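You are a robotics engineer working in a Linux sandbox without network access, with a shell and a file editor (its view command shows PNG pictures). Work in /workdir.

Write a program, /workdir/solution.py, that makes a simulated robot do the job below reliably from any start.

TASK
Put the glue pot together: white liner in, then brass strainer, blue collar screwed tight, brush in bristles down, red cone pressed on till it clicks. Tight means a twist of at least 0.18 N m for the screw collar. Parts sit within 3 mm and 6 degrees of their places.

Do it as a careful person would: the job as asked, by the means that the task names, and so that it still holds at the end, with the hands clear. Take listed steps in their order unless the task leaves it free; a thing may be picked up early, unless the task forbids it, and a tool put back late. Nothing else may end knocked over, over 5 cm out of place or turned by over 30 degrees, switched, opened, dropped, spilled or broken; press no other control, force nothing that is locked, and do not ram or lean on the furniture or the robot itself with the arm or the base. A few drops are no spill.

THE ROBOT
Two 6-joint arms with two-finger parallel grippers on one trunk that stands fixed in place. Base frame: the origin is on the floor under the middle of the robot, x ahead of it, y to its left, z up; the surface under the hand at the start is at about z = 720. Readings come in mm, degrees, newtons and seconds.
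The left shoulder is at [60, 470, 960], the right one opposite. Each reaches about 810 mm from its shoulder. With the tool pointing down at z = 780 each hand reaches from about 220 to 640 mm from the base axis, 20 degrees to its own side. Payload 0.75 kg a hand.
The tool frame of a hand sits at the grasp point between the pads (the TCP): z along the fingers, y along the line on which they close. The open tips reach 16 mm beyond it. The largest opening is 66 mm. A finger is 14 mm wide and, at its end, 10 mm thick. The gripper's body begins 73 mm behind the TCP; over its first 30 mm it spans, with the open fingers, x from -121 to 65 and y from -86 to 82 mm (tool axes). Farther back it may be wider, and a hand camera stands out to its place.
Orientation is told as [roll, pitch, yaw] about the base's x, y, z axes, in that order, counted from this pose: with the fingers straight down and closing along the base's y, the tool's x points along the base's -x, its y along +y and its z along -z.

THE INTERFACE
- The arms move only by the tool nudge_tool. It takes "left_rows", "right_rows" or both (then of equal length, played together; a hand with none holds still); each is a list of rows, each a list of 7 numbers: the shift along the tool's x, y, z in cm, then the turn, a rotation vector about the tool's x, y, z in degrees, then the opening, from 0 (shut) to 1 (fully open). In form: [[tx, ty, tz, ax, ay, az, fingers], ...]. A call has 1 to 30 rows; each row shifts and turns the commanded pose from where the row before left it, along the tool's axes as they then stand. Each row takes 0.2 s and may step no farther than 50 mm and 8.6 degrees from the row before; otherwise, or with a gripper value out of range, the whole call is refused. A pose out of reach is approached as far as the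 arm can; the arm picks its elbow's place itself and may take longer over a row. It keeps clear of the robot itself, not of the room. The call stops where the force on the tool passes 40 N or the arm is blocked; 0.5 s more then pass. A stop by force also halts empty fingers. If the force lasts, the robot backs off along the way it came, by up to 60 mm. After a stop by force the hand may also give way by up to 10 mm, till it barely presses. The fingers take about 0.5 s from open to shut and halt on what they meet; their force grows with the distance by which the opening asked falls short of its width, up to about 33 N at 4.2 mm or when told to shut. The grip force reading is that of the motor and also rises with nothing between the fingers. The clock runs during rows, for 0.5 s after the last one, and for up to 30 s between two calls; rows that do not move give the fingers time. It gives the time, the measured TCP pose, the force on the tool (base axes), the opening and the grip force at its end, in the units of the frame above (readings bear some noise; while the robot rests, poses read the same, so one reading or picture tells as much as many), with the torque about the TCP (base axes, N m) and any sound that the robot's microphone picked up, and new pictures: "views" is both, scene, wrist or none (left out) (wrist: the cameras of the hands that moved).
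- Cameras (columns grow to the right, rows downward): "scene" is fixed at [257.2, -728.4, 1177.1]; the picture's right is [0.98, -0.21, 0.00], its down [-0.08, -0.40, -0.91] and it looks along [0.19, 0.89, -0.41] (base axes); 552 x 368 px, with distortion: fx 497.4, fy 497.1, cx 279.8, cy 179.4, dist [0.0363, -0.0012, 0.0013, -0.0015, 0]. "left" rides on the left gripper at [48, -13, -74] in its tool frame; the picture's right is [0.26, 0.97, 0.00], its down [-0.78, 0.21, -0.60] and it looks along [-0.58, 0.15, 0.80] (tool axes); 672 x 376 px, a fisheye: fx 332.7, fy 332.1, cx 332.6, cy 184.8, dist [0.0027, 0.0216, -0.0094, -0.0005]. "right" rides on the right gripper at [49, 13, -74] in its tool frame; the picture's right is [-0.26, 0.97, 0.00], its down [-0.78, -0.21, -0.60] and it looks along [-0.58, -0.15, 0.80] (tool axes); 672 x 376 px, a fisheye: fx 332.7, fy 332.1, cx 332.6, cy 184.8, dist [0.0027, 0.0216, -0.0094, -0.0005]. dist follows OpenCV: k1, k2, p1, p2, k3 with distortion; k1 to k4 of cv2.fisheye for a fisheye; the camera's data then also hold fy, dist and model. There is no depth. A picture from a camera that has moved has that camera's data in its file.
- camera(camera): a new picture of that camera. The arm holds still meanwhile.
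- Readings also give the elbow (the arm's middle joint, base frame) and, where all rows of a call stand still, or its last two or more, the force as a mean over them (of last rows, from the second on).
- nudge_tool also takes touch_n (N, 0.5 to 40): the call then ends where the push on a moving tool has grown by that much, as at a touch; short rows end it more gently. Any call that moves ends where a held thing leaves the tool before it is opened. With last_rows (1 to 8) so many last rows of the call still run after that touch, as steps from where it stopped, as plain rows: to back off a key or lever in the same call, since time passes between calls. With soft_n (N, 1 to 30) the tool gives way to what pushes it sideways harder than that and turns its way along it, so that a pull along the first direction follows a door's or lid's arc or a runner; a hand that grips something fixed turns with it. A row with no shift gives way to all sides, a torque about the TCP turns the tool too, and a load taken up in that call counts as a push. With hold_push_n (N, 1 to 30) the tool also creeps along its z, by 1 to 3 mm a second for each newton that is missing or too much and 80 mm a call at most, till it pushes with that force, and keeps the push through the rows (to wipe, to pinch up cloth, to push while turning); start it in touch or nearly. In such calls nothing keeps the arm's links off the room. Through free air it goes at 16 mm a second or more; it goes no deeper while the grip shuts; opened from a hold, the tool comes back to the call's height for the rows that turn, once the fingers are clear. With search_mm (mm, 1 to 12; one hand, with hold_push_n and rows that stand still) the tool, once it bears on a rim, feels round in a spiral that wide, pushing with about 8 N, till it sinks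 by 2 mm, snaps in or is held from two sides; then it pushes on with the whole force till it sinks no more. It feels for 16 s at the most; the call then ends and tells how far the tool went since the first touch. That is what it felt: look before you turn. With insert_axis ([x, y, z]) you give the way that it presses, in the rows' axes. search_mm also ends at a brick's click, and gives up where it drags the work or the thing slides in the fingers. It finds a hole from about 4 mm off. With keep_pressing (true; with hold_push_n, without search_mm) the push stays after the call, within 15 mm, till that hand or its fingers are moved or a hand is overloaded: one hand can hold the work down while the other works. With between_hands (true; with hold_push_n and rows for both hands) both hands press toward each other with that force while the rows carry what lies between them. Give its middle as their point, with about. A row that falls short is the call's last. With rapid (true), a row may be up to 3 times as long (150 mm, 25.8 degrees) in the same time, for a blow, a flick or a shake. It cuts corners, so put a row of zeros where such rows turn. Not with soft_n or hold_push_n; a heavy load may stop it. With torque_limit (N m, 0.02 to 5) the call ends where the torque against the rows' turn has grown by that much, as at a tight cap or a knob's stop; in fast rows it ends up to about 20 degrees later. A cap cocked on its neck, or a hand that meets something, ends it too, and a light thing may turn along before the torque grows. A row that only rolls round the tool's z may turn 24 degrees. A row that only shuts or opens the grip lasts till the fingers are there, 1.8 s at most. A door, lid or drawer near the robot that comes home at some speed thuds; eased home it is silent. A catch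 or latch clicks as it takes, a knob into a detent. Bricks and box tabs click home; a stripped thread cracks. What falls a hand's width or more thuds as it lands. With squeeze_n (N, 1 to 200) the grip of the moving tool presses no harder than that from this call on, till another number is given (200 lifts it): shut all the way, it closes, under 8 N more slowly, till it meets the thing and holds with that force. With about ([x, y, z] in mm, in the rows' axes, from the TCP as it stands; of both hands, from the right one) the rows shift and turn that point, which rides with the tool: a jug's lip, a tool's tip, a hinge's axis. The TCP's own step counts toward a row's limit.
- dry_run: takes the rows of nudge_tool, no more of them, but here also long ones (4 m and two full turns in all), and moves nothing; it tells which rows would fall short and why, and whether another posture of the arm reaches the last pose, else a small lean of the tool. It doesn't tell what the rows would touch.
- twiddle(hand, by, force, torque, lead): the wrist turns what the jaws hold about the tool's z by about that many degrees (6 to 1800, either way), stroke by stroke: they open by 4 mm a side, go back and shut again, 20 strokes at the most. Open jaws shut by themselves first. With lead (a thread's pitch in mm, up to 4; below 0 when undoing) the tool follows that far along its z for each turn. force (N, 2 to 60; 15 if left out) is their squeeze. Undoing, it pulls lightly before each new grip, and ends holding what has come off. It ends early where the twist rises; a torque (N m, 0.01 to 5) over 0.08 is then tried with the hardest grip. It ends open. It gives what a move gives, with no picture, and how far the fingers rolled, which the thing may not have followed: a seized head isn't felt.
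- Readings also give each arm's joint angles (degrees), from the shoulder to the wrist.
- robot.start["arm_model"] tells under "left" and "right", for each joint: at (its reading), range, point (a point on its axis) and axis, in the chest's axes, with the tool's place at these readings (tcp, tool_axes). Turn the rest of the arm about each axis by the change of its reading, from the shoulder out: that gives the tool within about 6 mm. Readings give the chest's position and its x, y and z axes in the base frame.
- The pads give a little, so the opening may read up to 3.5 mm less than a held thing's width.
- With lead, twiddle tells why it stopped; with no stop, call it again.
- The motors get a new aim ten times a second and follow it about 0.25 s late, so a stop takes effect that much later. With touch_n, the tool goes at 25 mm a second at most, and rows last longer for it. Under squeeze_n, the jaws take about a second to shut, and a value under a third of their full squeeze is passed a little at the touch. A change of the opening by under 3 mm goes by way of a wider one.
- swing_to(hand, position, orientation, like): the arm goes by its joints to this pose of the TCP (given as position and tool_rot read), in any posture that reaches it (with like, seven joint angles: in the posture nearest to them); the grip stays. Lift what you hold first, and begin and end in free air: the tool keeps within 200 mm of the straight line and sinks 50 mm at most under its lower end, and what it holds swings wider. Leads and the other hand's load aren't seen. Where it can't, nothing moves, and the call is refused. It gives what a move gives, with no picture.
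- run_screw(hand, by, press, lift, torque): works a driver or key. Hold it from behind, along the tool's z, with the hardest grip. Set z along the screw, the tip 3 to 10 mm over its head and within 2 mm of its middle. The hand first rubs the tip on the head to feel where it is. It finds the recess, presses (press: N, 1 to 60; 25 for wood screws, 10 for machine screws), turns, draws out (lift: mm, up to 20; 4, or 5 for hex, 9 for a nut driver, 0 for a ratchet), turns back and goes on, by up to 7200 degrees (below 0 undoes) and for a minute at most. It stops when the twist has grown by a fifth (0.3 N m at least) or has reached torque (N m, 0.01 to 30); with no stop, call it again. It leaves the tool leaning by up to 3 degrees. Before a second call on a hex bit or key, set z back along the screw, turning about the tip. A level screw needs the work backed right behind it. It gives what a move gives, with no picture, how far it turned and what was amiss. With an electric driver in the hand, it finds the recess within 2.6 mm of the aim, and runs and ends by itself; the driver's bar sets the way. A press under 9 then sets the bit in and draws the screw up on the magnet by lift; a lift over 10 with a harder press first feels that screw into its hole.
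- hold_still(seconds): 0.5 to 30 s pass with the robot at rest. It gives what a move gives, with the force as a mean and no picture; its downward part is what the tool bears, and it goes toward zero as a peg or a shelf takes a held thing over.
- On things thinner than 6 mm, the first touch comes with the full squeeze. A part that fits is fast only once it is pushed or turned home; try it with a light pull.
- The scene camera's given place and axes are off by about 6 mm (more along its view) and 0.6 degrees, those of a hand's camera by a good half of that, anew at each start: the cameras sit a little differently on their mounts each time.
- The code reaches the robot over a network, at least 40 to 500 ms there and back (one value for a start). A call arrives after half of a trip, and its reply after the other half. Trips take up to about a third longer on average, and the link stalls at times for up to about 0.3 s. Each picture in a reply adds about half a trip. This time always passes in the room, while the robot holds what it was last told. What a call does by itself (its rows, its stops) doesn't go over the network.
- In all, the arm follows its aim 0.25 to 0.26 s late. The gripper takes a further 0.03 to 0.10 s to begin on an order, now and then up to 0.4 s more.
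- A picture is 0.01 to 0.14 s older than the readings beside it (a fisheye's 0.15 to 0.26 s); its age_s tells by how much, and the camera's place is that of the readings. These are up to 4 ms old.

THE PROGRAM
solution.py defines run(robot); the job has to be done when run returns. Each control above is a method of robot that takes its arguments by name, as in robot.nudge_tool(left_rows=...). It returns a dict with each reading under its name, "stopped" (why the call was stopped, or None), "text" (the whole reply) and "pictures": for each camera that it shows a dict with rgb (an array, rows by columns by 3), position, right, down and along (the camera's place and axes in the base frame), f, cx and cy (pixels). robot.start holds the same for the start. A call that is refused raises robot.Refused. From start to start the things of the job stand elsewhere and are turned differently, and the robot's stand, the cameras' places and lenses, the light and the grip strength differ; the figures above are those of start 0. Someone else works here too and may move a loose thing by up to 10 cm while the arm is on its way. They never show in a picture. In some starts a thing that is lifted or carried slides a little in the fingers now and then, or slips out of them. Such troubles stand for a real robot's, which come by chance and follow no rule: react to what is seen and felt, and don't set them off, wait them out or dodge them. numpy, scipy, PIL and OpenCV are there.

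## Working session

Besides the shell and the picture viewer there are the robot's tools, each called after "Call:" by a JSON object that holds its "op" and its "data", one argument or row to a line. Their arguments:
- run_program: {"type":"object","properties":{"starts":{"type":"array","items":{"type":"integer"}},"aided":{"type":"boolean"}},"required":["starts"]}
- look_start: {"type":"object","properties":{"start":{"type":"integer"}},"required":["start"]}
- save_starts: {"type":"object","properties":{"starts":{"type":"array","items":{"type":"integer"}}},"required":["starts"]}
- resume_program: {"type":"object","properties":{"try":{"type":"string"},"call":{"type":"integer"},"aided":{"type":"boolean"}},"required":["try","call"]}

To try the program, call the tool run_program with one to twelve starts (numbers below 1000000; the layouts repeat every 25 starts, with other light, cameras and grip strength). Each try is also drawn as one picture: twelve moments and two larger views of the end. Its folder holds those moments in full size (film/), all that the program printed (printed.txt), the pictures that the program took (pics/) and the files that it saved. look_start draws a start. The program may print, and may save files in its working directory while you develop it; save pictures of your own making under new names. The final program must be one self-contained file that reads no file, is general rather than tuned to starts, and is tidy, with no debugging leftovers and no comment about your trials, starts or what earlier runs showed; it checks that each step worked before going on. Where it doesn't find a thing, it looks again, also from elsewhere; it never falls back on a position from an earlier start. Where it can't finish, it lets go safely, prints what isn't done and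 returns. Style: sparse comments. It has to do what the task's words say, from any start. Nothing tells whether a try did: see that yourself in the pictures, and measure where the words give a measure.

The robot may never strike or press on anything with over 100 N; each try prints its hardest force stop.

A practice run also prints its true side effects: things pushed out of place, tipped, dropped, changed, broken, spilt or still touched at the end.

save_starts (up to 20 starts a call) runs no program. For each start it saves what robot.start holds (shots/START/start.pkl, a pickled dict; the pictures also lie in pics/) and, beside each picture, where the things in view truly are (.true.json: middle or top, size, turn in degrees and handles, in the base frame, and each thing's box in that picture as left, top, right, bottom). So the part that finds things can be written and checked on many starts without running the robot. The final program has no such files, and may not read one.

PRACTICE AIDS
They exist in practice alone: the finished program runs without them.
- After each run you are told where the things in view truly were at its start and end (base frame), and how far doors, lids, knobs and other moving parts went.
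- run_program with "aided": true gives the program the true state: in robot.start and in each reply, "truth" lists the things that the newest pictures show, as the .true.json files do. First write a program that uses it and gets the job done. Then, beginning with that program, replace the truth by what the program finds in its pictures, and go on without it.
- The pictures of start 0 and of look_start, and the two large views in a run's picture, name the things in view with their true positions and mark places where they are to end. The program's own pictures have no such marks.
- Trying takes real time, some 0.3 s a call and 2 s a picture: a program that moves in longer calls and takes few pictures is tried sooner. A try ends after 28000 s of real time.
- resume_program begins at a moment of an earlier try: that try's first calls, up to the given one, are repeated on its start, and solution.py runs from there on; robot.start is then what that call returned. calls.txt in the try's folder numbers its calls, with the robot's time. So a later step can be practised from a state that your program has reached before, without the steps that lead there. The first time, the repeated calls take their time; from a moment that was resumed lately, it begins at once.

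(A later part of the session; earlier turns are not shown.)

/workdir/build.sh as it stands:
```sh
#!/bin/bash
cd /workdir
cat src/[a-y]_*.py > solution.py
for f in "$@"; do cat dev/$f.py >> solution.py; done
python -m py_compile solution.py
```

```bash
cd /workdir; diff -r bak/src_039 src | head -400
```

```text
diff -r bak/src_039/b_see.py src/b_see.py
48c48,50
<         return cv2.remap(image, pixels.astype(np.float32), None, cv2.INTER_LINEAR, borderMode=cv2.BORDER_REPLICATE)
---
>         batches = np.array_split(pixels.astype(np.float32), 1 + len(pixels) // 30000)  # as many rows as remap takes
>         return np.concatenate([cv2.remap(image, batch, None, cv2.INTER_LINEAR, borderMode=cv2.BORDER_REPLICATE)
>                                for batch in batches])
135c137,138
<         self.count, self.match, self.colour, self.promise, self.reach, self.bar = 0, 0.0, 0.0, 0.0, 0.0, 0.7
---
>         self.count, self.match, self.colour, self.promise, self.reach = 0, 0.0, 0.0, 0.0, 0.0
>         self.least_match, self.least_colour = 0.7, 0.1 if name == "holder" else 0.3
139c142
<         return self.count >= 40 and self.match > self.bar and self.colour > (0.1 if self.name == "holder" else 0.3)
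---
>         return self.count >= 40 and self.match > self.least_match and self.colour > self.least_colour
231c234
<     """Places on the table where the colours suit the part."""
---
>     """Places on the table, not seen too flat, where the colours suit the part."""
235c238,239
<     usable = view.inside(view.pixels(places + [0, 0, shape.height / 2]), -15)
---
>     tops = places + (shape.height if upright else shape.radius) * UP
>     usable = view.inside(view.pixels((places + 2 * tops) / 3), -15) & (unit(view.eye - tops)[:, 2] > 0.2)
247,248c251,252
<     score = np.zeros(len(places), np.float32)
<     score[usable] = ((view.sample(tint, on) * view.inside(on, 0)).mean(1)
---
>     score, inside = np.zeros(len(places), np.float32), view.inside(on, 0)
>     score[usable] = ((view.sample(tint, on) * inside).mean(1) / np.maximum(inside.mean(1), 0.6)
251c255
<     while len(found) < 3 and score.max() > 0.2:
---
>     while len(found) < (10 if upright else 5) and score.max() > 0.2:
diff -r bak/src_039/d_world.py src/d_world.py
221,222c221,223
<     def regain(self, view, name):
<         """Fits a thing that may have slid or swung between the fingers."""
---
>     def regain(self, doubtful):
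>         """Betters the sighting of a thing that may have slid or swung between the fingers."""
>         view, name = doubtful.view, doubtful.name
227c228
<         return max((guess.fit(spread, (8, 6, 4, 3, 2, 2)) for guess in sorted(guesses, key=lambda s: -s.promise)[:4]),
---
>         best = max((guess.fit(spread, (8, 6, 4, 3, 2, 2)) for guess in sorted(guesses, key=lambda s: -s.promise)[:4]),
228a230,234
>         best = best if best.match > doubtful.match + 0.05 else doubtful
>         # Close up, glare may hide either the inner rims or the colour.
>         if best.count > 150:
>             best.least_match, best.least_colour = (0.55, 0.3) if best.colour > 0.3 else (0.7, 0.05)
>         return best
236,238c242
<             again = self.regain(view, name)
<             found = [again] if again.match > found[0].match + 0.05 else found
<             found[0].bar = 0.55 if found[0].count > 150 else 0.7
---
>             found = [self.regain(found[0])]
288c292
<             sighting.bar = np.interp(sighting.count, (120, 220), (0.78, 0.55))
---
>             sighting.least_match = np.interp(sighting.count, (120, 220), (0.78, 0.55))
diff -r bak/src_039/f_plan.py src/f_plan.py
19c19
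< SPARE_GRASPS = list(product((*range(-130, -40, 20), *range(50, 140, 20)), (0.2, 0.4, 0.6)))
---
> SPARE_GRASPS = list(product((*range(-150, -20, 20), *range(30, 160, 20)), (0.15, 0.35, 0.55, 0.8)))
23c23
<     """Foot and axis of a part in the frame of a tool that holds it."""
---
>     """Foot and axis of a part in the frame of a tool that holds it. A spare grasp holds the thin brush in the tips."""
26c26
<     return GRIP - hold * axis, axis
---
>     return GRIP + (5 * UP if share and name == "brush" else 0) - hold * axis, axis
113,119d112
<     def first_to_take(self, name):
<         """The part itself, or a loose one beside it that is in the fingers' way."""
<         base, frame, _ = self.world.pose(name)
<         loose = [part for part in self.world.carried_by("table") if part in ORDER and part != name]
<         return min([name, *loose],
<                    key=lambda part: self.costs(name, (base, frame[:, 2]), [part]).min() + 15 * (part != name))
< 
131a125,135
> 
>     def clearing_pickup(self, name):
>         """A part and its pickup: a loose one that is in the way and can be moved, or else this one."""
>         base, frame, _ = self.world.pose(name)
>         loose = [part for part in self.world.carried_by("table") if part in ORDER and part != name]
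>         ranked = sorted([name, *loose],
>                         key=lambda part: self.costs(name, (base, frame[:, 2]), [part]).min() + 15 * (part != name))
>         for part in ranked[:ranked.index(name)]:
>             with suppress(NoWay):
>                 return part, *self.pickup(part)
>         return name, *self.pickup(name)
diff -r bak/src_039/g_job.py src/g_job.py
52c52
<         return world.shows(name)
---
>         return views
69,70c69
<         if self.spot(name, *HANDS, "scene"):
<             return
---
>         self.spot(name, *HANDS, "scene")
72c71,74
<         for patch in sorted(PATCHES, key=lambda patch: np.linalg.norm(patch - last)):
---
>         patches = sorted(PATCHES, key=lambda patch: np.linalg.norm(patch - last))
>         while not self.world.shows(name):
>             if not patches:
>                 raise GiveUp(f"the {name} is nowhere to be seen")
74,76c76
<                 if self.spot(name, self.overlook(patch), "scene"):
<                     return
<         raise GiveUp(f"the {name} is nowhere to be seen")
---
>                 self.spot(name, self.overlook(patches.pop(0)), "scene")
82c82
<         world.chart.add(rig.look(hand, wanted=world.carried_by("table")), rig.obstacles())
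---
>         world.chart.add(self.spot(name, hand), rig.obstacles())
412a413,414
>         elif carrier == "table" and self.tries > 1:
>             self.pick(*self.planner.clearing_pickup(name))
414,415c416
<             part = self.planner.first_to_take(name) if self.tries > 1 else name
<             self.pick(part, *self.planner.pickup(part))
---
>             self.pick(name, *self.planner.pickup(name))
453c454
<     except (GiveUp, Trouble, robot.Refused) as reason:
---
>     except Exception as reason:
458c459
<         except (Trouble, robot.Refused) as reason:
---
>         except Exception as reason:
```

```bash
cd /workdir; cat src/g_job.py
```

```text
class Job:
    """The steps of the job. Each reads from the world's state what is to be done, so any can be tried again."""

    def __init__(self, robot):
        self.rig = Rig(robot)
        self.world, self.planner = self.rig.world, Planner(self.rig)
        self.start = {camera: View(camera, picture) for camera, picture in robot.start["pictures"].items()}
        self.turned, self.resists = 0.0, False
        self.lost, self.tries = None, 0

    def survey(self):
        """Finds the things, the table, and each hand's camera against its fingers."""
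        rig, world, scene = self.rig, self.world, self.start["scene"]
        world.absorb([scene, *(self.start[hand] for hand in HANDS)])
        charted = [scene]
        for hand, arm in sorted(rig.arms.items(), key=lambda item: item[1].side * item[1].position[1]):
            views, openings = [self.start[hand]], [arm.opening]
            for opening, (x, y, z), heading, tilt in ((53, (330, 300, 1050), 0, -35), (38, (370, 200, 990), -40, 0)):
                arm.grip = opening / 66
                with suppress(Trouble):
                    rig.travel(hand, np.array([x, y * arm.side, z]), leaning(heading * arm.side, tilt))
                views += rig.pictures(hand)
                openings.append(arm.opening)
            world.see_fingers(hand, [copy(view) for view in views], openings)
            world.absorb(views[1:], SHAPES)
            arm.grip = 1.0
            with suppress(Trouble):
                self.stand_by(hand)
            charted += views[1:] + rig.look(hand, wanted=SHAPES)
        if "pot" not in world.nodes:
            self.find("pot")
        scene.eye, scene.axes, _ = world.pose("scene camera")
        world.chart = Chart(world.pose("table")[0][2])
        world.chart.add(charted, rig.obstacles())

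    def stand_by(self, hand):
        """Takes the hand out of the way, with its camera on the pot or else on the middle of the table."""
        side = self.rig.arms[hand].side
        pot = self.world.pose("pot")[0] if "pot" in self.world.nodes else PATCHES.mean(0)
        position = np.array([360, side * max(370, side * pot[1] + 300), 990])
        towards = pot + 50 * UP - position
        tilt = np.clip(np.arctan2(np.hypot(*towards[:2]) + 60, 60 - towards[2]) / RAD - 38, 0, 25)
        if np.linalg.norm(self.world.pose(hand)[0] - position) > 40:
            self.rig.travel(hand, position, leaning(bearing(towards), tilt))

    def spot(self, name, *cameras):
        """Looks for a thing, and for any part that it may have knocked over."""
        world, views = self.world, self.rig.look(*cameras, wanted=[name])
        for part in ORDER:
            if part != name and world.carrier(part) == "table" and not world.shows(part):
                world.seek(views, part)
        return views

    def overlook(self, place):
        """Takes a hand's camera over a place on the table, and returns that hand."""
        rig, world = self.rig, self.world
        hand = min(HANDS, key=lambda hand: (world.carried_by(hand), -rig.arms[hand].side * place[1]))
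        frame = leaning(bearing(place - rig.arms[hand].chain.shoulder), 0)
        self.stand_by(other(hand))
        rig.travel(hand, rig.within_reach(hand, place + frame @ [90, 0, -230], frame), frame)
        return hand

    def find(self, name):
        """Looks for a thing from where the hands are, and then over one patch of the table after another."""
        self.lost = None
        if name != "pot":
            self.world.forget(name)
            self.world.upset.add(name)
        self.spot(name, *HANDS, "scene")
        last = min((arm.position for arm in self.rig.arms.values()), key=lambda position: position[2])
        patches = sorted(PATCHES, key=lambda patch: np.linalg.norm(patch - last))
        while not self.world.shows(name):
            if not patches:
                raise GiveUp(f"the {name} is nowhere to be seen")
            with suppress(Trouble):
                self.spot(name, self.overlook(patches.pop(0)), "scene")

    def reconsider(self, name):
        """Looks at a thing for which no way was found, and at its surroundings, each time from another side."""
        rig, world = self.rig, self.world
        hand = self.overlook(world.pose(name)[0] + rot([0, 0, 140 * self.tries]) @ [40, 0, 0])
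        world.chart.add(self.spot(name, hand), rig.obstacles())
        if not world.shows(name):
            self.lost = name

    def expect(self, name, place, *cameras):
        """Makes sure that a thing is still about where it was."""
        rig, world = self.rig, self.world
        rig.look(*cameras, wanted=[name])
        if not world.shows(cameras[0]):
            world.unsettle()
        if not (world.shows(name) and world.shows(cameras[0])):
            rig.look(*HANDS, "scene", wanted=[name])
        if not world.shows(name):
            self.lost = name
            raise Trouble(f"the {name} does not show")
        if np.linalg.norm(world.pose(name)[0] - place) > 15:
            raise Trouble(f"the {name} has moved")

    def has_slipped(self, name):
        return self.rig.arms[self.world.carrier(name)].opening < 0.5 * PARTS[name].width

    def has_swung(self, name, held):
        return angle(held[1], self.held(name)[1]) > 15

    def check_hold(self, name):
        if self.has_slipped(name):
            raise Trouble(f"the {name} has slipped out")

    def recover(self):
        """Gets the hands free after a step has failed, and lets what has fallen come to rest."""
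        rig, world = self.rig, self.world
        for hand, arm in rig.arms.items():
            for name in filter(self.has_slipped, world.carried_by(hand)):
                world.forget(name)
                arm.grip = 1.0
                rig.play(hand, arm.rest(25))
            rig.withdraw(hand)

    def miss(self, hand, pose, point):
        """How far a point of the tool is off its goal, across and in height, and how far the tool leans."""
        (position, frame), (at, axes, _) = pose, self.world.pose(hand)
        miss = position + frame @ point - at - axes @ point
        return np.array([np.hypot(*miss[:2]), abs(miss[2]), np.hypot(*rotvec(frame @ axes.T)[:2])])

    def settle(self, hand, goal, point, tolerance, look):
        """Corrects the hand until this point of the tool is over its goal, and about as high."""
        for attempt in range(8):
            allowed = (tolerance + 0.2 * attempt) * np.array([1, 3, 0.8])
            self.rig.hop(hand, *goal())
            miss = self.miss(hand, goal(), point)
            if attempt and miss[1] > 10:
                raise Trouble(f"something is in the way of the {hand} hand")
            if (miss < allowed).all():
                look()
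                if (self.miss(hand, goal(), point) < allowed + [0.3, 1, 0.2]).all():
                    return
        raise Trouble(f"the {hand} hand does not settle")

    def seize(self, name, hand, held, near):
        """Comes down on the thing, square to the line on which the fingers close, and shuts them on it."""
        rig, world = self.rig, self.world
        base, way = world.pose(name)[0], UP - near[2, 1] * near[:, 1]

        def goal(height):
            foot, axes, _ = world.pose(name)
            return holding_pose(held, foot + height * way / way[2], axes[:, 2], near)

        def look():
            self.expect(name, base, hand)

        self.stand_by(other(hand))
        top = max((SHAPES[part].hull @ world.pose(part)[1][2]).max() + world.pose(part)[0][2]
                  for part in [name, *world.carried_by(name)])
        above = top + 18 - goal(0)[0][2] - near[2] @ GRIP
        rig.arms[hand].grip = wide_open(name) / 66
        position, axes = goal(above + 20)
        rig.travel(hand, rig.within_reach(hand, position - 70 * axes[:, 2] * [1, 1, 0], axes), axes)
        look()
        self.settle(hand, lambda: goal(above), GRIP, 1.5, look)
        rig.shift(hand, *goal(0))
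        look()
        if 4 < max(self.miss(hand, goal(0), GRIP)[:2]) < 8:
            rig.shift(hand, *goal(0))
        if max(self.miss(hand, goal(0), GRIP)[:2]) > 6:
            raise Trouble(f"the fingers do not get round the {name}")
        rig.grip(hand, 0)
        if not 0.6 * PARTS[name].width < rig.arms[hand].opening < PARTS[name].width + 9:
            rig.grip(hand, wide_open(name))
            raise Trouble(f"the fingers have missed the {name}")

    def pick(self, name, hand, held, near):
        self.seize(name, hand, held, near)
        self.world.hand_over(name, hand, [1.5, 1, 1.5, 1.5, 2, 1.5])
        self.rig.rise(hand, 25)
        self.rig.look(hand)

    def let_go(self, name, hand):
        self.rig.grip(hand, wide_open(name))
        self.rig.withdraw(hand)

    def put_down(self, name, hand):
        """Sets a held part down in a free place: by sight, or by feel if it does not show in the hand."""
        rig, world = self.rig, self.world

        def goal(height):
            return holding_pose(self.held(name), base + height * UP, axis, near)

        for _ in range(3):
            held = self.held(name)
            (base, axis), near = self.planner.stopover(name, hand, held)
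            rig.travel(hand, *goal(50))
            rig.look(hand)
            self.check_hold(name)
            if not self.has_swung(name, held):
                break
        if world.shows(name):
            self.settle(hand, lambda: goal(5), self.held(name)[0], 3, lambda: None)
        rig.press(hand, 4, 8 if world.shows(name) else 70)
        self.check_hold(name)
        world.set_down(name, *world.pose(name)[:2], 4)
        self.let_go(name, hand)
        rig.look(hand, wanted=[name])

    def held(self, name):
        node = self.world.nodes[name]
        return node.base, node.frame[:, 2]

    def seating(self, name):
        """How far the part is above its seat and off the pot's axis, and how far it leans."""
        base, frame, _ = self.world.relative(name, "pot")
        middle = base + 0.6 * SHAPES[name].height * frame[:, 2]
        return base[2] - PARTS[name].seat, np.hypot(*middle[:2]), angle(frame[:, 2], UP)

    def sink(self, name, hand):
        """Lets the part down into the pot, and feels its way where it is held up."""
        before, feel = np.inf, {}
        for force in (5, 6, 7, 7, 7):
            height = self.seating(name)[0]
            stuck = height > before - 3
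            if height < 14 or (stuck and feel):
                return
            before, feel = height, {"search_mm": min(4 + self.tries, 8)} if stuck else {}
            self.rig.press(hand, force, height, **feel)

    def insert(self, name, hand, near):
        rig, world, part = self.rig, self.world, PARTS[name]
        place, held = world.pose("pot")[0], self.held(name)

        def goal(height):
            base, frame, _ = world.pose("pot")
            return holding_pose(self.held(name), base + height * frame[:, 2], frame[:, 2], near)

        def look():
            self.check_hold(name)
            self.expect("pot", place, hand, other(hand))
            if not world.shows(name):
                self.lost = name
                raise Trouble(f"the {name} does not show in the hand")
            if self.has_swung(name, held):
                raise Trouble(f"the {name} has swung in the fingers")

        def settle(height, tolerance):
            self.settle(hand, lambda: goal(height), self.held(name)[0], tolerance, look)

        self.stand_by(other(hand))
        rig.travel(hand, *goal(part.mouth + 30))
        look()
        settle(part.mouth + 7, 2 if name == "cone" else 1.1)
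        if name == "brush":
            rig.shift(hand, *goal(part.seat + 22))
            settle(part.seat + 2.5, 0.7)
        elif name == "cone":
            rig.shift(hand, *goal(part.seat + 34))
            settle(part.seat + 14, 0.9)
            rig.press(hand, 5, 16)
        else:
            self.sink(name, hand)
        look()
        height, offset, _ = self.seating(name)
        if height > 0.75 * (part.mouth - part.seat) or offset > 10:
            rig.shift(hand, *goal(part.mouth + 15))
            world.loosen(name, [2] * 6)
            raise Trouble(f"the {name} does not go in")
        loose = {"collar": THREAD, "cone": 1.5}.get(name, 0)
        world.put(name, "pot", (part.seat + loose) * UP, np.eye(3),
                  [2, 2, 1, 0.3, 0.3, 0.1] if name == "brush" else [0.8, 0.8, 1.5, 0.7, 0.7, 0.1])
        self.let_go(name, hand)

    def deliver(self, name):
        hand = self.world.carrier(name)
        self.check_hold(name)
        cost, near = self.planner.at_pot(name, hand, self.held(name))
        if cost < np.inf:
            self.insert(name, hand, near)
        else:
            self.put_down(name, hand)

    def slide_pot(self):
        """Slides the pot to where a hand can stand straight over it."""
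        rig, world, spared = self.rig, self.world, self.world.stack()
        name, base = "collar" if "collar" in spared else "pot", world.pose("pot")[0]
        way = self.planner.pot_place() - base
        costs = sum(self.planner.costs(name, (world.pose(name)[0] + shift, UP), spared) for shift in (0, way))
        hand, held, near = self.planner.choose(name, costs, spared)
        self.seize(name, hand, held, near)
        position, axes, _ = world.pose(hand)
        try:
            rig.shift(hand, position + way, axes, 4)
        finally:
            world.set_down("pot", base + world.pose(hand)[0] - position, np.eye(3), 4)
            self.let_go(name, hand)
        self.expect("pot", base + way, hand, other(hand))

    def hover(self, hand, point, height, frame, tolerance):
        """Brings this point of the tool onto the pot's axis, this high above the pot's foot."""
        place = self.world.pose("pot")[0]

        def goal(higher=0):
            return self.world.pose("pot")[0] + (height + higher) * UP - frame @ point, frame

        def look():
            self.expect("pot", place, hand, other(hand))

        self.stand_by(other(hand))
        self.rig.travel(hand, self.rig.within_reach(hand, *goal(15)), frame)
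        self.settle(hand, goal, point, tolerance, look)
        return goal

    def stroke(self, hand, undo):
        """Turns the collar by most of a turn while pressing the pot down. Returns the twist that it then bears."""
        rig, world, arm = self.rig, self.world, self.rig.arms[hand]
        top = PARTS["collar"].seat + self.seating("collar")[0] + SHOULDER
        middle = arm.chain.senses[5] * arm.chain.posture(world.pose("pot")[0] + top * UP, DOWN)[5]
        heading = middle + (-160 if undo else 160)
        arm.grip = 1.0
        goal = self.hover(hand, np.array([0, 0, 16]), top + 7, leaning(heading, 0), 1.0)
        rig.shift(hand, *goal(-28))
        rig.grip(hand, 0)
        before, twists = arm.q[5], [0.0]
        try:
            if abs(arm.opening - PARTS["collar"].width) > 5:
                raise Trouble("the fingers have missed the collar")
            if undo:
                rig.roll(hand, -min(self.turned + 40, 300), 8, hold_push_n=3)
            else:
                quick = np.clip(850 - self.turned, 0, 300)
                stop = quick and rig.roll(hand, quick, 10, hold_push_n=8, torque_limit=0.2)
                stop = stop or (quick < 300 and rig.roll(hand, 300 - quick, 4, hold_push_n=8, torque_limit=0.2))
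                while stop and len(twists) < 16 and twists[-1] < 0.4:
                    rig.roll(hand, 1, 0.5, hold_push_n=8)
                    twists.append(arm.twist)
        finally:
            turn = arm.chain.senses[5] * (arm.q[5] - before)
            self.turned = max(0.0, self.turned + turn)
            world.nodes["collar"].base[2] -= PITCH * turn / 360
            world.loosen("collar", [0.2, 0.2, 1, 0.5, 0.5, 0])
            world.loosen("pot", [1.5, 1.5, 0, 0, 0, 0])
            self.let_go("collar", hand)
        return max(twists[-1] - 0.1, np.mean(twists[-3:]))

    def tighten(self, hand):
        """Tells whether the collar is down and tight, or else goes on with it. If it resists early, it is undone."""
        height, _, lean = self.inspect("collar")
        if self.resists and height < 2.5 and lean < 4:
            return True
        if height > THREAD + 5 or lean > 12:
            self.retake("collar")
        else:
            self.resists = self.stroke(hand, undo=self.resists) > 0.27
        return False

    def retake(self, name):
        self.tries += 1
        (base, frame, _), spared = self.world.pose(name), self.world.stack()
        costs = self.planner.costs(name) + self.planner.costs(name, (base, frame[:, 2]), spared)
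        self.pick(name, *self.planner.choose(name, costs, spared))

    def push_home(self, name, force):
        """Presses on the part's top with the fingertips."""
        rig, world, shape = self.rig, self.world, SHAPES[name]
        pot, top = world.pose("pot")[0], PARTS[name].seat + self.seating(name)[0] + shape.height
        poses = [(hand, leaning(bearing(pot - arm.chain.shoulder), tilt))
                 for tilt in range(0, 50, 10) for hand, arm in rig.arms.items()]
        hand, frame = min(poses, key=lambda pose: rig.strain(pose[0], pot + (top + 20) * UP, pose[1], 20)
                          + angle(pose[1][:, 2], -UP))
        rig.arms[hand].grip = (10 if name == "cone" else 2 * shape.radius - 12) / 66
        self.hover(hand, np.array([3 + 5 * (frame[2, 0] < -0.1), 0, 16]), top + 7, frame, 1.2)
        rig.press(hand, force, 30)
        world.loosen(name, [0.5, 0.5, 3, 1, 1, 0])
        rig.rise(hand, 30)

    def inspect(self, name):
        """Looks at a part on the pot, if need be with both hands out of the way."""
        rig, world = self.rig, self.world
        rig.look(*HANDS, wanted=["pot", name])
        if not world.shows(name):
            for hand in HANDS:
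                self.stand_by(hand)
            rig.look(*HANDS, "scene", wanted=["pot", name])
        if not world.shows(name):
            self.lost = name
            raise Trouble(f"the {name} does not show on the pot")
        return self.seating(name)

    def seat(self, name):
        """Checks a part on the pot, and mends what is amiss. Tells whether nothing was."""
        height, offset, lean = self.inspect(name)
        sits = abs(height) < 2.2 and offset < min(1.7 + 0.3 * self.tries, 2.6) and lean < 4
        if sits and (name != "cone" or self.rig.latched):
            return True
        if name == "brush" or lean > 15 or (self.tries > 2 and height > 8):
            self.retake(name)
        else:
            self.tries += 1
            self.push_home(name, min(12 + 4 * self.tries, 28) if name == "cone" else 8)
        return False

    def advance(self, name):
        """Takes the next step with a part, and tells whether it now sits as it should."""
        world = self.world
        for thing in ("pot", *ORDER):
            if (hand := world.carrier(thing)) in HANDS and (thing != name or thing == self.lost):
                self.put_down(thing, hand)
            if thing not in world.nodes or thing == self.lost:
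                self.find(thing)
        carrier = world.carrier(name)
        hand = self.planner.upright_hand(world.pose("pot")[0], 7 if carrier == "pot" else 0)
        if carrier in HANDS:
            self.deliver(name)
        elif name == "collar" and not hand:
            self.slide_pot()
        elif carrier == "table" and self.tries > 1:
            self.pick(*self.planner.clearing_pickup(name))
        elif carrier == "table":
            self.pick(name, *self.planner.pickup(name))
        else:
            return self.tighten(hand) if name == "collar" else self.seat(name)
        return False

    def fit(self, name):
        self.tries, self.rig.latched, failure = 0, False, None
        for _ in range(30):
            try:
                if failure:
                    self.recover()
                if isinstance(failure, NoWay):
                    self.reconsider(failure.thing)
                failure = None
                if self.advance(name):
                    return
            except Trouble as trouble:
                print(f"With the {name}: {trouble}.")
                self.tries, failure = self.tries + 1, trouble
            if self.tries > 8:
                break
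        raise GiveUp(f"the {name} does not get into its place")

    def leave(self, hand):
        """Puts down what the hand still holds, and takes it clear."""
        self.recover()
        for name in self.world.carried_by(hand):
            self.put_down(name, hand)
        self.stand_by(hand)


def run(robot):
    job, left = Job(robot), list(ORDER)
    try:
        job.survey()
        while left:
            job.fit(left[0])
            left.pop(0)
    except Exception as reason:
        print(f"Giving up: {reason}.")
    for hand in sorted(HANDS, key=lambda hand: job.world.pose(hand)[0][2]):
        try:
            job.leave(hand)
        except Exception as reason:
            print(f"The {hand} hand is not clear: {reason}.")
    print("Not done: " + ", ".join(left) + "." if left else "The glue pot is put together.")
```

```bash
cd /workdir; cat src/f_plan.py src/e_rig.py src/c_arm.py
```

```text
Part = namedtuple("Part", "hold width mouth seat")
# The height at which a part is held, its width there, and its foot's height over the pot's as it enters and sits.
PARTS = {
    "pot": Part(hold=55, width=52, mouth=0, seat=0),
    "liner": Part(hold=63, width=50.8, mouth=77, seat=16.8),
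    "strainer": Part(hold=64, width=49.6, mouth=87.2, seat=26.2),
    "collar": Part(hold=18, width=59.2, mouth=95.6, seat=69.5),
    "brush": Part(hold=97, width=15.8, mouth=109.1, seat=30.6),
    "cone": Part(hold=17, width=42, mouth=144.1, seat=100.0),
}
ORDER = ("liner", "strainer", "collar", "brush", "cone")
THREAD, PITCH, SHOULDER = 6.0, 2.0, 29.7
TRUNK_FRONT = 195
PATCHES = np.array(list(product((370, 540), range(-560, 561, 160), [TABLE])))
GRIP = np.array([3.0, 0.0, 6.0])
# A grasp is the angle between tool and part, and a share of the part's height if it is not held at the usual one.
GRASPS = [(tilt, None) for tilt in (*range(-150, 0, 15), *range(0, 60, 5), *range(60, 160, 10))]
LYING_ROLLS = [half + lean for half in (0, 180) for lean in (-20, -10, 0, 10, 20)]
SPARE_GRASPS = list(product((*range(-150, -20, 20), *range(30, 160, 20)), (0.15, 0.35, 0.55, 0.8)))


def grasp(name, tilt, share):
    """Foot and axis of a part in the frame of a tool that holds it. A spare grasp holds the thin brush in the tips."""
    axis, height = -np.array([np.sin(tilt * RAD), 0, np.cos(tilt * RAD)]), SHAPES[name].height
    hold = share * height if share else min(PARTS[name].hold, height - 24 * (abs(tilt) > 110))
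    return GRIP + (5 * UP if share and name == "brush" else 0) - hold * axis, axis


def wide_open(name):
    return min(66, PARTS[name].width + 20)


def holding_pose(held, base, axis, near):
    """The tool pose closest to near that brings a held part's foot to base and its axis along axis."""
    axes = turn_onto(near @ held[1], axis) @ near
    return base - axes @ held[0], axes


class Planner:
    """Chooses hands, grasps and resting places. A cost is infinite where a thing cannot be done."""

    def __init__(self, rig):
        self.rig, self.world = rig, rig.world

    def handiest(self, name, hand, held, base, axis, rise=60, spared=()):
        """The cost and the tool axes of the best way to hold the part at this pose, with leeway once it is held."""
        lies, side, leeway = abs(axis[2]) < 0.7, np.array([0.0, 1.0, 0.0]), 6 * (self.world.carrier(name) == hand)
        first = axes_along(axis, np.cross(UP, axis) if lies else side) @ axes_along(held[1], side).T
        frames = [rot(roll * axis) @ first for roll in (LYING_ROLLS if lies else range(0, 360, 10))]
        options = [(self.rig.strain(hand, base - frame @ held[0], frame, rise, leeway) + lean / 2, frame)
                   for frame in frames if (lean := angle(frame[:, 2], -UP)) < 62 + leeway]
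        points, obstacles, best = hand_points(wide_open(name)), self.rig.obstacles([name, *spared]), (np.inf, None)
        for cost, frame in sorted(options, key=lambda option: option[0]):
            if cost >= best[0]:
                break
            placed = (points - held[0]) @ frame.T + base
            gap = min(self.rig.clearance(placed, obstacles), self.rig.headroom(placed))
            free = gap > 4 - leeway / 3 and placed[:, 0].min() > TRUNK_FRONT - leeway
            cost += 0.06 * max(28 - gap, 0) ** 2 if free else np.inf
            if cost < best[0]:
                best = cost, frame
        return best

    def at_pot(self, name, hand, held):
        part = PARTS[name]
        if (GRIP - held[0]) @ held[1] < part.hold - 12:
            return np.inf, None
        return self.handiest(name, hand, held, self.world.pose("pot")[0] + part.seat * UP, UP,
                             part.mouth + 25 - part.seat, self.world.stack())

    def costs(self, name, pose=None, spared=(), grasps=GRASPS):
        """The cost of each hand and grasp, with the part at this pose or else in the pot."""
        def cost(hand, held):
            return self.handiest(name, hand, held, *pose, spared=spared) if pose else self.at_pot(name, hand, held)
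        table = np.array([[cost(hand, grasp(name, tilt, share))[0] + 5 * (tilt < 0) for tilt, share in grasps]
                          for hand in HANDS])
        brink = ndimage.binary_dilation(table == np.inf, np.ones((1, 3)))
        return table + (0 if pose else 10 * brink)

    def free_places(self, name):
        """Roomy places well inside the table's edges: some between the arms, and some before each."""
        obstacles, chart, found = self.rig.obstacles([name]), self.world.chart, []
        places = chart.places[(chart.margin(chart.places) > 60) & (np.abs(chart.places[:, 1]) < 420)]
        room = np.array([self.rig.clearance(place + [[0, 0, 5], [0, 0, 40]], obstacles, 70) for place in places])
        for middle, count in ((0, 5), (220, 8), (-220, 11)):
            for k in np.argsort(np.abs(places[:, 1] - middle) / 5 + places[:, 0] / 6 - room):
                if len(found) < count and all(np.linalg.norm(places[k] - place) > 60 for place in found):
                    found.append(places[k])
        return found

    def stopovers(self, name, frames):
        """Poses on the table where the part is clear of everything else."""
        shape, obstacles = SHAPES[name], self.rig.obstacles([name])
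        poses = [(shape.resting(place, frame), frame) for place in self.free_places(name) for frame in frames]
        return [(base, frame[:, 2]) for base, frame in poses
                if self.rig.clearance(shape.hull @ frame.T + base, obstacles) > 12]

    def detours(self, name):
        """Batches of stopovers, first standing and then lying, each with its grasps' costs and that of the rest."""
        final = self.costs(name)
        for frames in ([np.eye(3)], [SHAPES[name].lying(heading) for heading in range(0, 360, 30)]):
            tables = [(pose, self.costs(name, pose)) for pose in self.stopovers(name, frames)]
            yield [(pose, costs, (costs + final).min()) for pose, costs in tables]

    def choose(self, name, costs, spared=(), grasps=GRASPS):
        """The hand, the part's pose in it and the tool axes for the cheapest grasp."""
        if costs.min() == np.inf:
            raise NoWay(f"no hand has a way to move the {name}", name)
        k, j = np.unravel_index(costs.argmin(), costs.shape)
        held, (base, frame, _) = grasp(name, *grasps[j]), self.world.pose(name)
        return HANDS[k], held, self.handiest(name, HANDS[k], held, base, frame[:, 2], spared=spared)[1]

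    def pickup(self, name):
        base, frame, _ = self.world.pose(name)
        here = self.costs(name, (base, frame[:, 2]))
        if here.min() < np.inf:
            direct = here + self.costs(name)
            if direct.min() < np.inf:
                return self.choose(name, direct)
            for batch in self.detours(name):
                totals = [here + costs + rest for _, costs, rest in batch]
                if min(map(np.min, totals), default=np.inf) < np.inf:
                    return self.choose(name, min(totals, key=np.min))
        return self.choose(name, self.costs(name, (base, frame[:, 2]), grasps=SPARE_GRASPS), grasps=SPARE_GRASPS)

    def clearing_pickup(self, name):
        """A part and its pickup: a loose one that is in the way and can be moved, or else this one."""
        base, frame, _ = self.world.pose(name)
        loose = [part for part in self.world.carried_by("table") if part in ORDER and part != name]
        ranked = sorted([name, *loose],
                        key=lambda part: self.costs(name, (base, frame[:, 2]), [part]).min() + 15 * (part != name))
        for part in ranked[:ranked.index(name)]:
            with suppress(NoWay):
                return part, *self.pickup(part)
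        return name, *self.pickup(name)

    def stopover(self, name, hand, held):
        """Where and how to put a held part down: so that it can go on to the pot from there, or else just anywhere."""
        best, dead_end = (np.inf, None, None), 1000
        for batch in self.detours(name):
            for pose, _, rest in batch:
                cost, near = self.handiest(name, hand, held, *pose)
                best = min(best, (cost + min(rest, dead_end), pose, near), key=lambda option: option[0])
            if best[0] < dead_end:
                break
        if best[0] == np.inf:
            raise Trouble(f"there is no place to put the {name} down")
        return best[1:]

    def upright_hand(self, pot, slack=0):
        """The hand that can stand straight over a pot at this place, if any."""
        stretch, hand = min((self.rig.arms[hand].chain.stretch(pot + 128 * UP, DOWN), hand) for hand in HANDS)
        return hand if stretch < self.rig.REACH + slack else None

    def pot_place(self):
        """The nearest place with room to spare for a hand straight over it, to which the pot can be slid."""
        pot, obstacles = self.world.pose("pot")[0], self.rig.obstacles(self.world.stack())
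        for distance in range(10, 200, 5):
            ways = [rot([0, 0, heading])[:, 0] for heading in range(0, 360, 10)]
            options = [(min(self.rig.clearance(SHAPES["pot"].hull + pot + share * distance * way, obstacles)
                            for share in (0.3, 0.6, 1.1)), k)
                       for k, way in enumerate(ways) if self.upright_hand(pot + distance * way, -6)
                       and self.world.chart.margin(pot + distance * way) > 45]
            if options and max(options)[0] > 8:
                return pot + distance * ways[max(options)[1]]
        raise NoWay("there is no room for the pot within reach", "pot")


def leaning(heading, tilt):
    """Tool axes with the fingers down, leant by tilt towards the heading."""
    return rot([0, 0, heading]) @ rot([0, -tilt, 0]) @ DOWN


def eased(count):
    return (1 - np.cos(np.pi * np.arange(1, count + 1) / count)) / 2


class Rig:
    """Moves the hands by their true poses and keeps the world up to date."""
    REACH = 592

    def __init__(self, robot):
        self.robot = robot
        self.arms = {hand: Arm(hand, robot.start) for hand in HANDS}
        self.world = World(self.arms, robot.start)
        self.latched = False

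    def read(self, reply):
        for hand, arm in self.arms.items():
            position, frame = arm.position, arm.frame
            arm.read(reply)
            self.world.moved(hand, np.linalg.norm(np.r_[arm.position - position, 3 * rotvec(frame.T @ arm.frame)]))
        for word in re.findall(r"\w+", " ".join(re.findall(r"heard:(.*)", reply["text"]))):
            self.latched = word in ("snap", "click") or (self.latched and word != "pop")

    def pictures(self, *cameras):
        hands = [hand for hand in HANDS if hand in cameras]
        views = "wrist" if "scene" not in cameras else "both" if hands else "scene"
        rows = {hand + "_rows": self.arms[hand].rest(1) for hand in hands or HANDS}
        reply = self.robot.nudge_tool(views=views, **rows)
        self.read(reply)
        return [View(camera, reply["pictures"][camera]) for camera in cameras]

    def look(self, *cameras, wanted=()):
        views = self.pictures(*cameras)
        self.world.absorb(views, wanted)
        return views

    def play(self, hand, rows, **options):
        """Plays the rows, and returns why they were cut short, if they were."""
        for first in range(0, len(rows), 30):
            reply = self.robot.nudge_tool(**{hand + "_rows": rows[first:first + 30]}, **options)
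            self.read(reply)
            if reply["stopped"] or "out of reach" in reply["text"]:
                self.arms[hand].resume()
                return reply["stopped"] or "out of reach"
        return None

    def follow(self, hand, path):
        arm = self.arms[hand]
        stop = self.play(hand, arm.follow(path) + arm.rest(1))
        if stop:
            raise Trouble(stop)

    def grip(self, hand, opening):
        arm = self.arms[hand]
        arm.grip = float(np.clip(opening / 66, 0, 1))
        self.play(hand, arm.rest(2))

    def line(self, hand, start, end, pace, q):
        """Joint angles along the straight way between two poses."""
        shift, turn = end[0] - start[0], rotvec(end[1] @ start[1].T)
        path = []
        for share in eased(1 + int(1.5 * np.linalg.norm(np.r_[shift, 5 * turn]) / pace)):
            frame = rot(share * turn) @ start[1]
            q = self.world.joints_for(hand, self.within_reach(hand, start[0] + share * shift, frame), frame, q)
            path.append(q)
        return path

    def within_reach(self, hand, position, frame):
        chain = self.arms[hand].chain
        out = position + frame @ chain.wrist - chain.shoulder
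        excess = np.hypot(*out[:2]) - np.sqrt(max((self.REACH + 8) ** 2 - out[2] ** 2, 0))
        return position - max(excess, 0) * unit(out * [1, 1, 0])

    def shift(self, hand, position, frame, pace=8):
        self.follow(hand, self.line(hand, self.world.pose(hand)[:2], (position, frame), pace, self.arms[hand].q))

    def rise(self, hand, height):
        position, frame, _ = self.world.pose(hand)
        self.shift(hand, position + height * UP, frame, 12)

    def hop(self, hand, position, frame):
        """Comes down on the pose from above, each joint from the same side every time, so that its play is taken up."""
        world, q = self.world, self.arms[hand].q
        end = world.joints_for(hand, position, frame, q)
        descent = end - world.joints_for(hand, self.within_reach(hand, position + 18 * UP, frame), frame, end)
        top = end - np.where(descent < -0.1, -1, 1) * np.maximum(np.abs(descent), 0.45)
        count = 3 + int(np.abs(top - q).max() / 3)
        self.follow(hand, [*(q + eased(count)[:, None] * (top - q)), *(top + eased(4)[:, None] * (end - top))])

    def press(self, hand, force, way, **options):
        """Pushes straight down, for long enough to go this far."""
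        arm, down = self.arms[hand], [float(v) for v in -self.world.pose(hand)[1][2]]
        self.play(hand, arm.rest(min(30, 6 + int(way / 3))), hold_push_n=force, insert_axis=down, **options)
        arm.resume()

    def roll(self, hand, turn, pace, **options):
        """Turns the tool about its own axis, and tells whether the torque has stopped it."""
        arm, count = self.arms[hand], int(np.ceil(abs(turn) / pace))
        stop = self.play(hand, [[0, 0, 0, 0, 0, float(turn / count), arm.grip]] * count, **options)
        arm.resume()
        if stop and "torque" not in stop:
            raise Trouble(stop)
        return bool(stop)

    def outline(self, hand):
        """Points on the hand and on what it holds, in the tool frame."""
        points = hand_points(max(self.arms[hand].opening, 66 * self.arms[hand].grip))
        for name in self.world.carried_by(hand):
            node = self.world.nodes[name]
            points = np.vstack([points, SHAPES[name].hull @ node.frame.T + node.base])
        return points

    def obstacles(self, spared=()):
        world = self.world
        return [(SHAPES[name], *world.pose(name)[:2]) for name in world.things()
                if name not in spared and world.carrier(name) not in HANDS]

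    @staticmethod
    def clearance(points, obstacles, gap=60.0):
        for shape, base, frame in obstacles:
            near = points[np.abs(points - base).max(1) < 180]
            if len(near):
                gap = min(gap, shape.distance((near - base) @ frame).min())
        return gap

    def headroom(self, points):
        """The gap to the table and to the machine, which grows taller towards its back."""
        height, chart = points[:, 2] - self.world.pose("table")[0][2], self.world.chart
        margin = chart.margin(points, machine=True) if chart else np.zeros(len(points))
        return min(4 * height.min() + 2, np.maximum(margin, height - 120 - np.clip(-60 - margin, 0, 60)).min())

    def withdraw(self, hand):
        """Lifts the hand till it is free to move sideways and to shut its fingers."""
        for _ in range(3):
            position, frame, _ = self.world.pose(hand)
            points, obstacles = np.vstack([self.outline(hand), hand_points(0)]) @ frame.T + position, self.obstacles()
            height = next((h for h in range(0, 100, 5) if self.clearance(points + h * UP, obstacles) > 10), 100)
            if not height:
                return
            self.rise(hand, height + 8)

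    def travel(self, hand, position, frame):
        """Goes up, across and down to the pose, no higher than it takes to stay clear of everything."""
        world, arm = self.world, self.arms[hand]
        start, points, obstacles = world.pose(hand)[:2], self.outline(hand), self.obstacles()
        origin, axes = world.pose(other(hand))[:2]
        neighbour = cKDTree(self.outline(other(hand)) @ axes.T + origin)

        def gap(q):
            at, axes, _ = arm.chain.forward(q + world.offsets(hand))
            placed = points @ axes.T + at
            return min(self.clearance(placed, obstacles), self.headroom(placed),
                       neighbour.query(placed[::5], distance_upper_bound=100)[0].min() - 15)

        best, margin = None, -np.inf
        for level in min(start[0][2], position[2]) + np.arange(0, 260, 20):
            above, beyond = ((np.r_[p[:2], max(p[2], level)], f) for p, f in (start, (position, frame)))
            rise = self.line(hand, start, above, 25, arm.q) if level > start[0][2] else [arm.q]
            top = world.joints_for(hand, self.within_reach(hand, *beyond), frame)
            sink = self.line(hand, beyond, (position, frame), 25, top) if level > position[2] else []
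            count = 2 + int(np.abs((top - rise[-1]) * [1, 1, 1, 0.6, 0.6, 0.3]).max() / 2.5)
            across = list(rise[-1] + eased(count)[:, None] * (top - rise[-1]))
            if best and arm.chain.room(across) < 0:
                break
            least = min(map(gap, across[::2] + [top]))
            if least > margin + 1:
                best, margin = rise + across + sink, least
            if margin > (40 if world.carried_by(hand) else 25):
                break
        if margin < 5:
            raise Trouble(f"there is no free way for the {hand} hand")
        self.follow(hand, best)

    def strain(self, hand, position, frame, rise, leeway=0):
        """How awkward a pose is that has to be left straight upwards; infinite if it is impossible."""
        chain = self.arms[hand].chain
        stretch = max(chain.stretch(position + height * UP, frame) for height in (0, rise))
        if stretch > self.REACH + leeway:
            return np.inf
        low, high = (chain.posture(position + height * UP, frame) for height in (0, rise))
        room, bend = chain.room([low, high]), min(abs(low[4]), abs(high[4]))
        if room < 2.5 or bend < 14 - leeway or low[4] * high[4] < 0 or np.abs(low - high).max() > 50:
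            return np.inf
        return (0.25 * max(stretch - 550, 0) + 0.5 * max(28 - bend, 0) + 4 * max(8 - room, 0)
                + 0.08 * abs(low[3]) + 0.03 * abs(low[5]))


class Arm:
    """One arm's readings and its command, which has to lead the joints by their friction."""
    SLACK = np.array([0.12, 0.0, 0.45, 0.13, 0.22, 0.15])
    STILL = np.array([0.02, 0.05, 0.05, 0.08, 0.06, 0.3])

    def __init__(self, hand, start):
        self.hand = hand
        self.chain = Chain(start["arm_model"][hand], np.array(start["chest position"]))
        self.side = np.sign(self.chain.shoulder[1])
        self.read(start)
        self.grip = 1.0
        self.resume()

    def read(self, reply):
        self.position = np.array(reply[self.hand + "_position"], float)
        self.frame = tool_frame(reply[self.hand + "_tool_rot"])
        self.twist = float(reply[self.hand + "_wrist_torque"][2])
        self.opening = float(reply[self.hand + "_opening"])
        rough = np.array(reply[self.hand + "_joint angles"], float)[Chain.USED]
        self.q = self.chain.inverse(self.position, self.frame, rough)[0]

    def lead(self, q, sense):
        lead = self.SLACK * sense
        lead[1] = 0.68 * abs(self.chain.weight_moments(q)[1]) * (sense[1] - 1)
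        return lead

    def resume(self):
        """After a stop the command lies where the arm is, with no lead on any joint."""
        self.aim, self.sense = self.q, np.eye(6)[1]

    def follow(self, path):
        """Rows that bring the joints along the path. A lag that the lead leaves is kept."""
        rows, last, rest = [], self.q, self.aim - self.q - self.lead(self.q, self.sense)
        for q in path:
            moving = np.abs(q - last) > self.STILL
            sense = np.where(moving, np.sign(q - last), self.sense)
            if not rows and (sense != self.sense).any():
                rows += self.rows_to(last + self.lead(last, sense) + rest)
            self.sense, last = sense, np.where(moving, q, last)
            if moving.any():
                rows += self.rows_to(last + self.lead(last, sense) + rest)
        return rows

    def rows_to(self, aim):
        position, frame, _ = self.chain.forward(self.aim)
        end, turn, _ = self.chain.forward(aim)
        count = 1 + int(max(np.linalg.norm(end - position) / 40, np.linalg.norm(rotvec(frame.T @ turn)) / 7.5))
        rows = []
        for q in np.linspace(self.aim, aim, count + 1)[1:]:
            end, turn, _ = self.chain.forward(q)
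            rows.append([*map(float, np.r_[(end - position) @ frame / 10, rotvec(frame.T @ turn)]), self.grip])
            position, frame = end, turn
        self.aim = aim
        return rows

    def rest(self, count):
        return [[0.0] * 6 + [self.grip]] * count
```

```bash
cd /workdir; cat dev/z_drop.py dev/z_dev.py dev/sm.py
```

```text
def _experiment(robot):
    rng = np.random.default_rng(int(abs(robot.start['left_position'][0] * 1000 + robot.start['right_position'][1] * 10)) + SEED)
    todo = set(DROPS)
    travel, follow, state = Rig.travel, Rig.follow, {}

    def my_travel(self, hand, *a):
        held = self.world.carried_by(hand)
        state['drop'] = held[0] if held and held[0] in todo else None
        try:
            return travel(self, hand, *a)
        finally:
            state['drop'] = None

    def my_follow(self, hand, path):
        name = state.get('drop')
        if not name:
            return follow(self, hand, path)
        todo.discard(name)
        k = max(1, int(len(path) * rng.uniform(*SHARE)))
        follow(self, hand, path[:k])
        print('DROP', name, 'at', self.world.pose(name)[0])
        self.grip(hand, self.arms[hand].opening + 6)
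        self.grip(hand, 0)
        raise Trouble('dropped on purpose')
    Rig.travel, Rig.follow = my_travel, my_follow
    _run(robot)


SEED, SHARE, DROPS = 1, (0.08, 0.75), ORDER


# ---- development wrapper ----
import pickle, time, traceback, os, sys
cv2.setNumThreads(1)
np.set_printoptions(suppress=True, precision=1, linewidth=220)
_NAMES = {'glue pot': 'pot', 'liner': 'liner', 'strainer': 'strainer', 'pot brush': 'brush', 'screw collar': 'collar', 'cone cap': 'cone', 'brush holder': 'holder'}
_LOG = []
_T = {}
_OUT = open('debug.txt', 'w')
_print = print


def print(*a):
    _print(*a, file=_OUT, flush=True)
    if sys.exc_info()[0] and not issubclass(sys.exc_info()[0], (Trouble, GiveUp)): _print(traceback.format_exc(), file=_OUT, flush=True); _print('UNEXPECTED', sys.exc_info()[0])
    if not str(a[0]).startswith(('#', '  ', 'cam ', 'PLAN', 'STEP')): _print(*a)


class _P(pickle.Pickler):
    def persistent_id(s, o):
        if isinstance(o, type) and globals().get(o.__name__) is o: return o.__name__
        if isinstance(o, _Spy): return 'ROBOT'


def _save(job):
    start, job.start = job.start, None
    _P(open(f'state{len(_LOG) - 1}.pkl', 'wb')).dump(job)
    job.start = start
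    print('  STATE', len(_LOG) - 1)


def _load(path, robot):
    class U(pickle.Unpickler):
        def persistent_load(s, k): return robot if k == 'ROBOT' else globals()[k]
    return U(open(path, 'rb')).load()


def _strip(r):
    r = dict(r)
    r['pictures'] = {c: {k: v for k, v in p.items() if k != 'rgb'} for c, p in (r.get('pictures') or {}).items()}
    return r


class _Spy:
    def __init__(s, robot):
        s.robot, s.start, s.Refused, s.n = robot, robot.start, robot.Refused, 0
        _LOG.append(('start', {}, _strip(robot.start)))

    def __getattr__(s, m):
        def call(**kw):
            r = getattr(s.robot, m)(**kw)
            s.n += 1
            _LOG.append((m, kw, _strip(r)))
            for t in r.get('truth') or []:
                if t['name'] in _NAMES: _T[_NAMES[t['name']]] = (s.n, t)
            extra = [l for l in r['text'].split('\n') if l and not l.startswith(('left_', 'right_', 'chest', 'time')) and 'joints allow' not in l and 'camera' not in l]
            if 'views' not in kw:
                h = kw.get('hand') or ('left' if 'left_rows' in kw else 'right')
                opts = ' '.join(f'{k[:6]}={v}' for k, v in kw.items() if not k.endswith('_rows') and k not in ('hand', 'insert_axis'))
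                print(f"#{s.n} t{r['time']} {m[:5]} {h[0]} n{len(kw.get(h + '_rows', []))} {opts or ''} p{np.array(r[h + '_position'])} F{np.array(r[h + '_wrist_force'])} Tz{r[h + '_wrist_torque'][2]} op{r[h + '_opening']}/{r[h + '_finger_force']} {extra or ''}")
            elif extra: print(f'#{s.n}', extra)
            return r
        return call


def _wrap(cls, name, before=None, after=None):
    f = getattr(cls, name)

    def g(self, *a, **k):
        if before: before(self, *a, **k)
        out = f(self, *a, **k)
        if after: after(self, out, *a, **k)
        return out
    setattr(cls, name, g)


_S = []
_wrap(World, 'accept', before=lambda w, s, o, *slacks: _S.append(f"{s.view.camera[0]}:{s.name[:3]}({s.count},{s.match:.2f},{w.surprise(o):.1f})"))
_wrap(World, 'unsettle', before=lambda w: _S.append('UNSETTLE'))
_wrap(World, 'relocate', before=lambda w, s, o: s.name in w.nodes and _S.append(f'STRAY{w.surprise(o):.1f}'))


def _after_absorb(w, out, views, wanted=()):
    print('    see', f'#{len(_LOG) - 1}', ' '.join(_S)); _S.clear()
    line = []
    for n in w.things():
        node = w.nodes[n]
        b, f, _ = w.pose(n)
        if node.carrier in HANDS or n == 'pot' or n in wanted and len(wanted) < 3 or n in w.carried_by('pot')[-1:]:
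            t = ''
            if n in _T and _T[n][0] == len(_LOG) - 1:
                tt = _T[n][1]; t = f" T{(np.array(tt['centre']) - b - f[:, 2] * SHAPES[n].height / 2)}t{tt['tilt']}y{tt['yaw']:.0f}"
            rel = ''
            if node.carrier in HANDS:
                rel = f" in{node.base}{node.frame[:, 2] / RAD}"
                if 'pot' in w.nodes and np.linalg.norm(b[:2] - w.pose('pot')[0][:2]) < 30: rel += f" pot{b - w.pose('pot')[0]}"
            if node.carrier == 'pot': rel = f" at{node.base}"
            line.append(f"{n[:3]}{'*' if w.shows(n) else '?'}{b}{f[:2, 2] / RAD}{rel}{t}")
    print('       ', ' | '.join(line))


_wrap(World, 'absorb', after=_after_absorb)
_wrap(World, 'see_fingers', before=lambda w, h, *a: print('cam before', w.nodes[h + ' camera'].base), after=lambda w, o, h, *a: print('cam after', w.nodes[h + ' camera'].base))
_wrap(Planner, 'choose', after=lambda j, out, n, c, *a, grasps=GRASPS: print('PLAN', n, out[0], 'grasp', grasps[c.argmin() % len(grasps)], 'cost', round(c.min()), 'heading', round(bearing(-out[2][:, 0]))))
_wrap(Job, 'miss', after=lambda j, out, *a: print('    miss', np.array(out)))
_wrap(Job, 'seating', after=lambda j, out, n: print('    seating', n, np.array(out)))
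for _m in 'find pick put_down insert slide_pot stroke push_home'.split():
    _wrap(Job, _m, before=lambda j, *a, _m=_m, **k: print('STEP', _m, *[x for x in a if isinstance(x, str)]))
_wrap(Job, 'advance', after=lambda j, *a, **k: _save(j))
_run = run


def run(robot):
    t0 = time.time()
    spy = _Spy(robot)
    try:
        globals().get('_experiment', _run)(spy)
    except Exception:
        print(traceback.format_exc())
    print('real', round(time.time() - t0), 'cpu', round(time.process_time()), 'calls', spy.n)
    pickle.dump(_LOG, open('log.pkl', 'wb'))
# sm.py BATCH: one line for each run of a batch
import sys,glob,re,pickle
import numpy as np
N={'liner':772,'strainer':781,'screw collar':810,'pot brush':809,'cone cap':849}
for d in sorted(glob.glob(f'/workdir/runs/{sys.argv[1]}_*'),key=lambda d:int(d.split('start')[1])):
    t=open(d+'/debug.txt').read();L=pickle.load(open(d+'/log.pkl','rb'));last={};pot=None
    for _,_,r in L:
        tr={x['name']:x for x in r.get('truth') or []}
        pot=tr.get('glue pot',pot)
        for n in N:
            if n in tr and pot:last[n]=(round(np.hypot(*np.subtract(tr[n]['centre'],pot['centre'])[:2])),round(tr[n]['centre'][2]-N[n]),tr[n]['tilt'])
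    steps=[' '.join(s.split()[:2]) for s in re.findall(r'STEP (.*)',t)]
    odd=[s for s in steps if s.split()[0] in('find','put_down','slide_pot','push_home')]+[f'{s}x{steps.count(s)}' for s in set(steps) if s.split()[0] in('pick','insert') and steps.count(s)>1]
    tz=[float(x) for x in re.findall(r'hold_p=8 p.*?Tz(\S+)',t)]
    F=max(np.linalg.norm(r[h+'_wrist_force']) for _,_,r in L for h in('left','right'))
    print(d.split('/')[-1][4:],len(L),'strokes',sum(s.startswith('stroke') for s in steps),'Tz',tz[-3:],'F',round(F),'search',t.count('search='),'uns',t.count('UNSETTLE'),'heard',re.findall(r'heard: (\w+)',t),'off',{k[:9]:v for k,v in last.items() if v[0]>1 or abs(v[1])>1 or v[2]>1},odd)
```

```bash
cd /workdir; ./build.sh z_dev; python dev/unused.py; md5sum solution.py; cp -r src bak/src_041
```

```text
unused import os
unused def _load
unused local _after_absorb views
unused local _after_absorb out
unused def persistent_id
unused local persistent_id s
unused def __getattr__
unused def persistent_load
unused local persistent_load s
long 1872 164
long 1881 177
long 1922 168
long 1925 134
long 1926 263
long 1944 146
long 1958 132
long 1962 127
long 1969 176
long 1970 205
419fe7afe6481df240b2d6a0396fd06b  solution.py
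```

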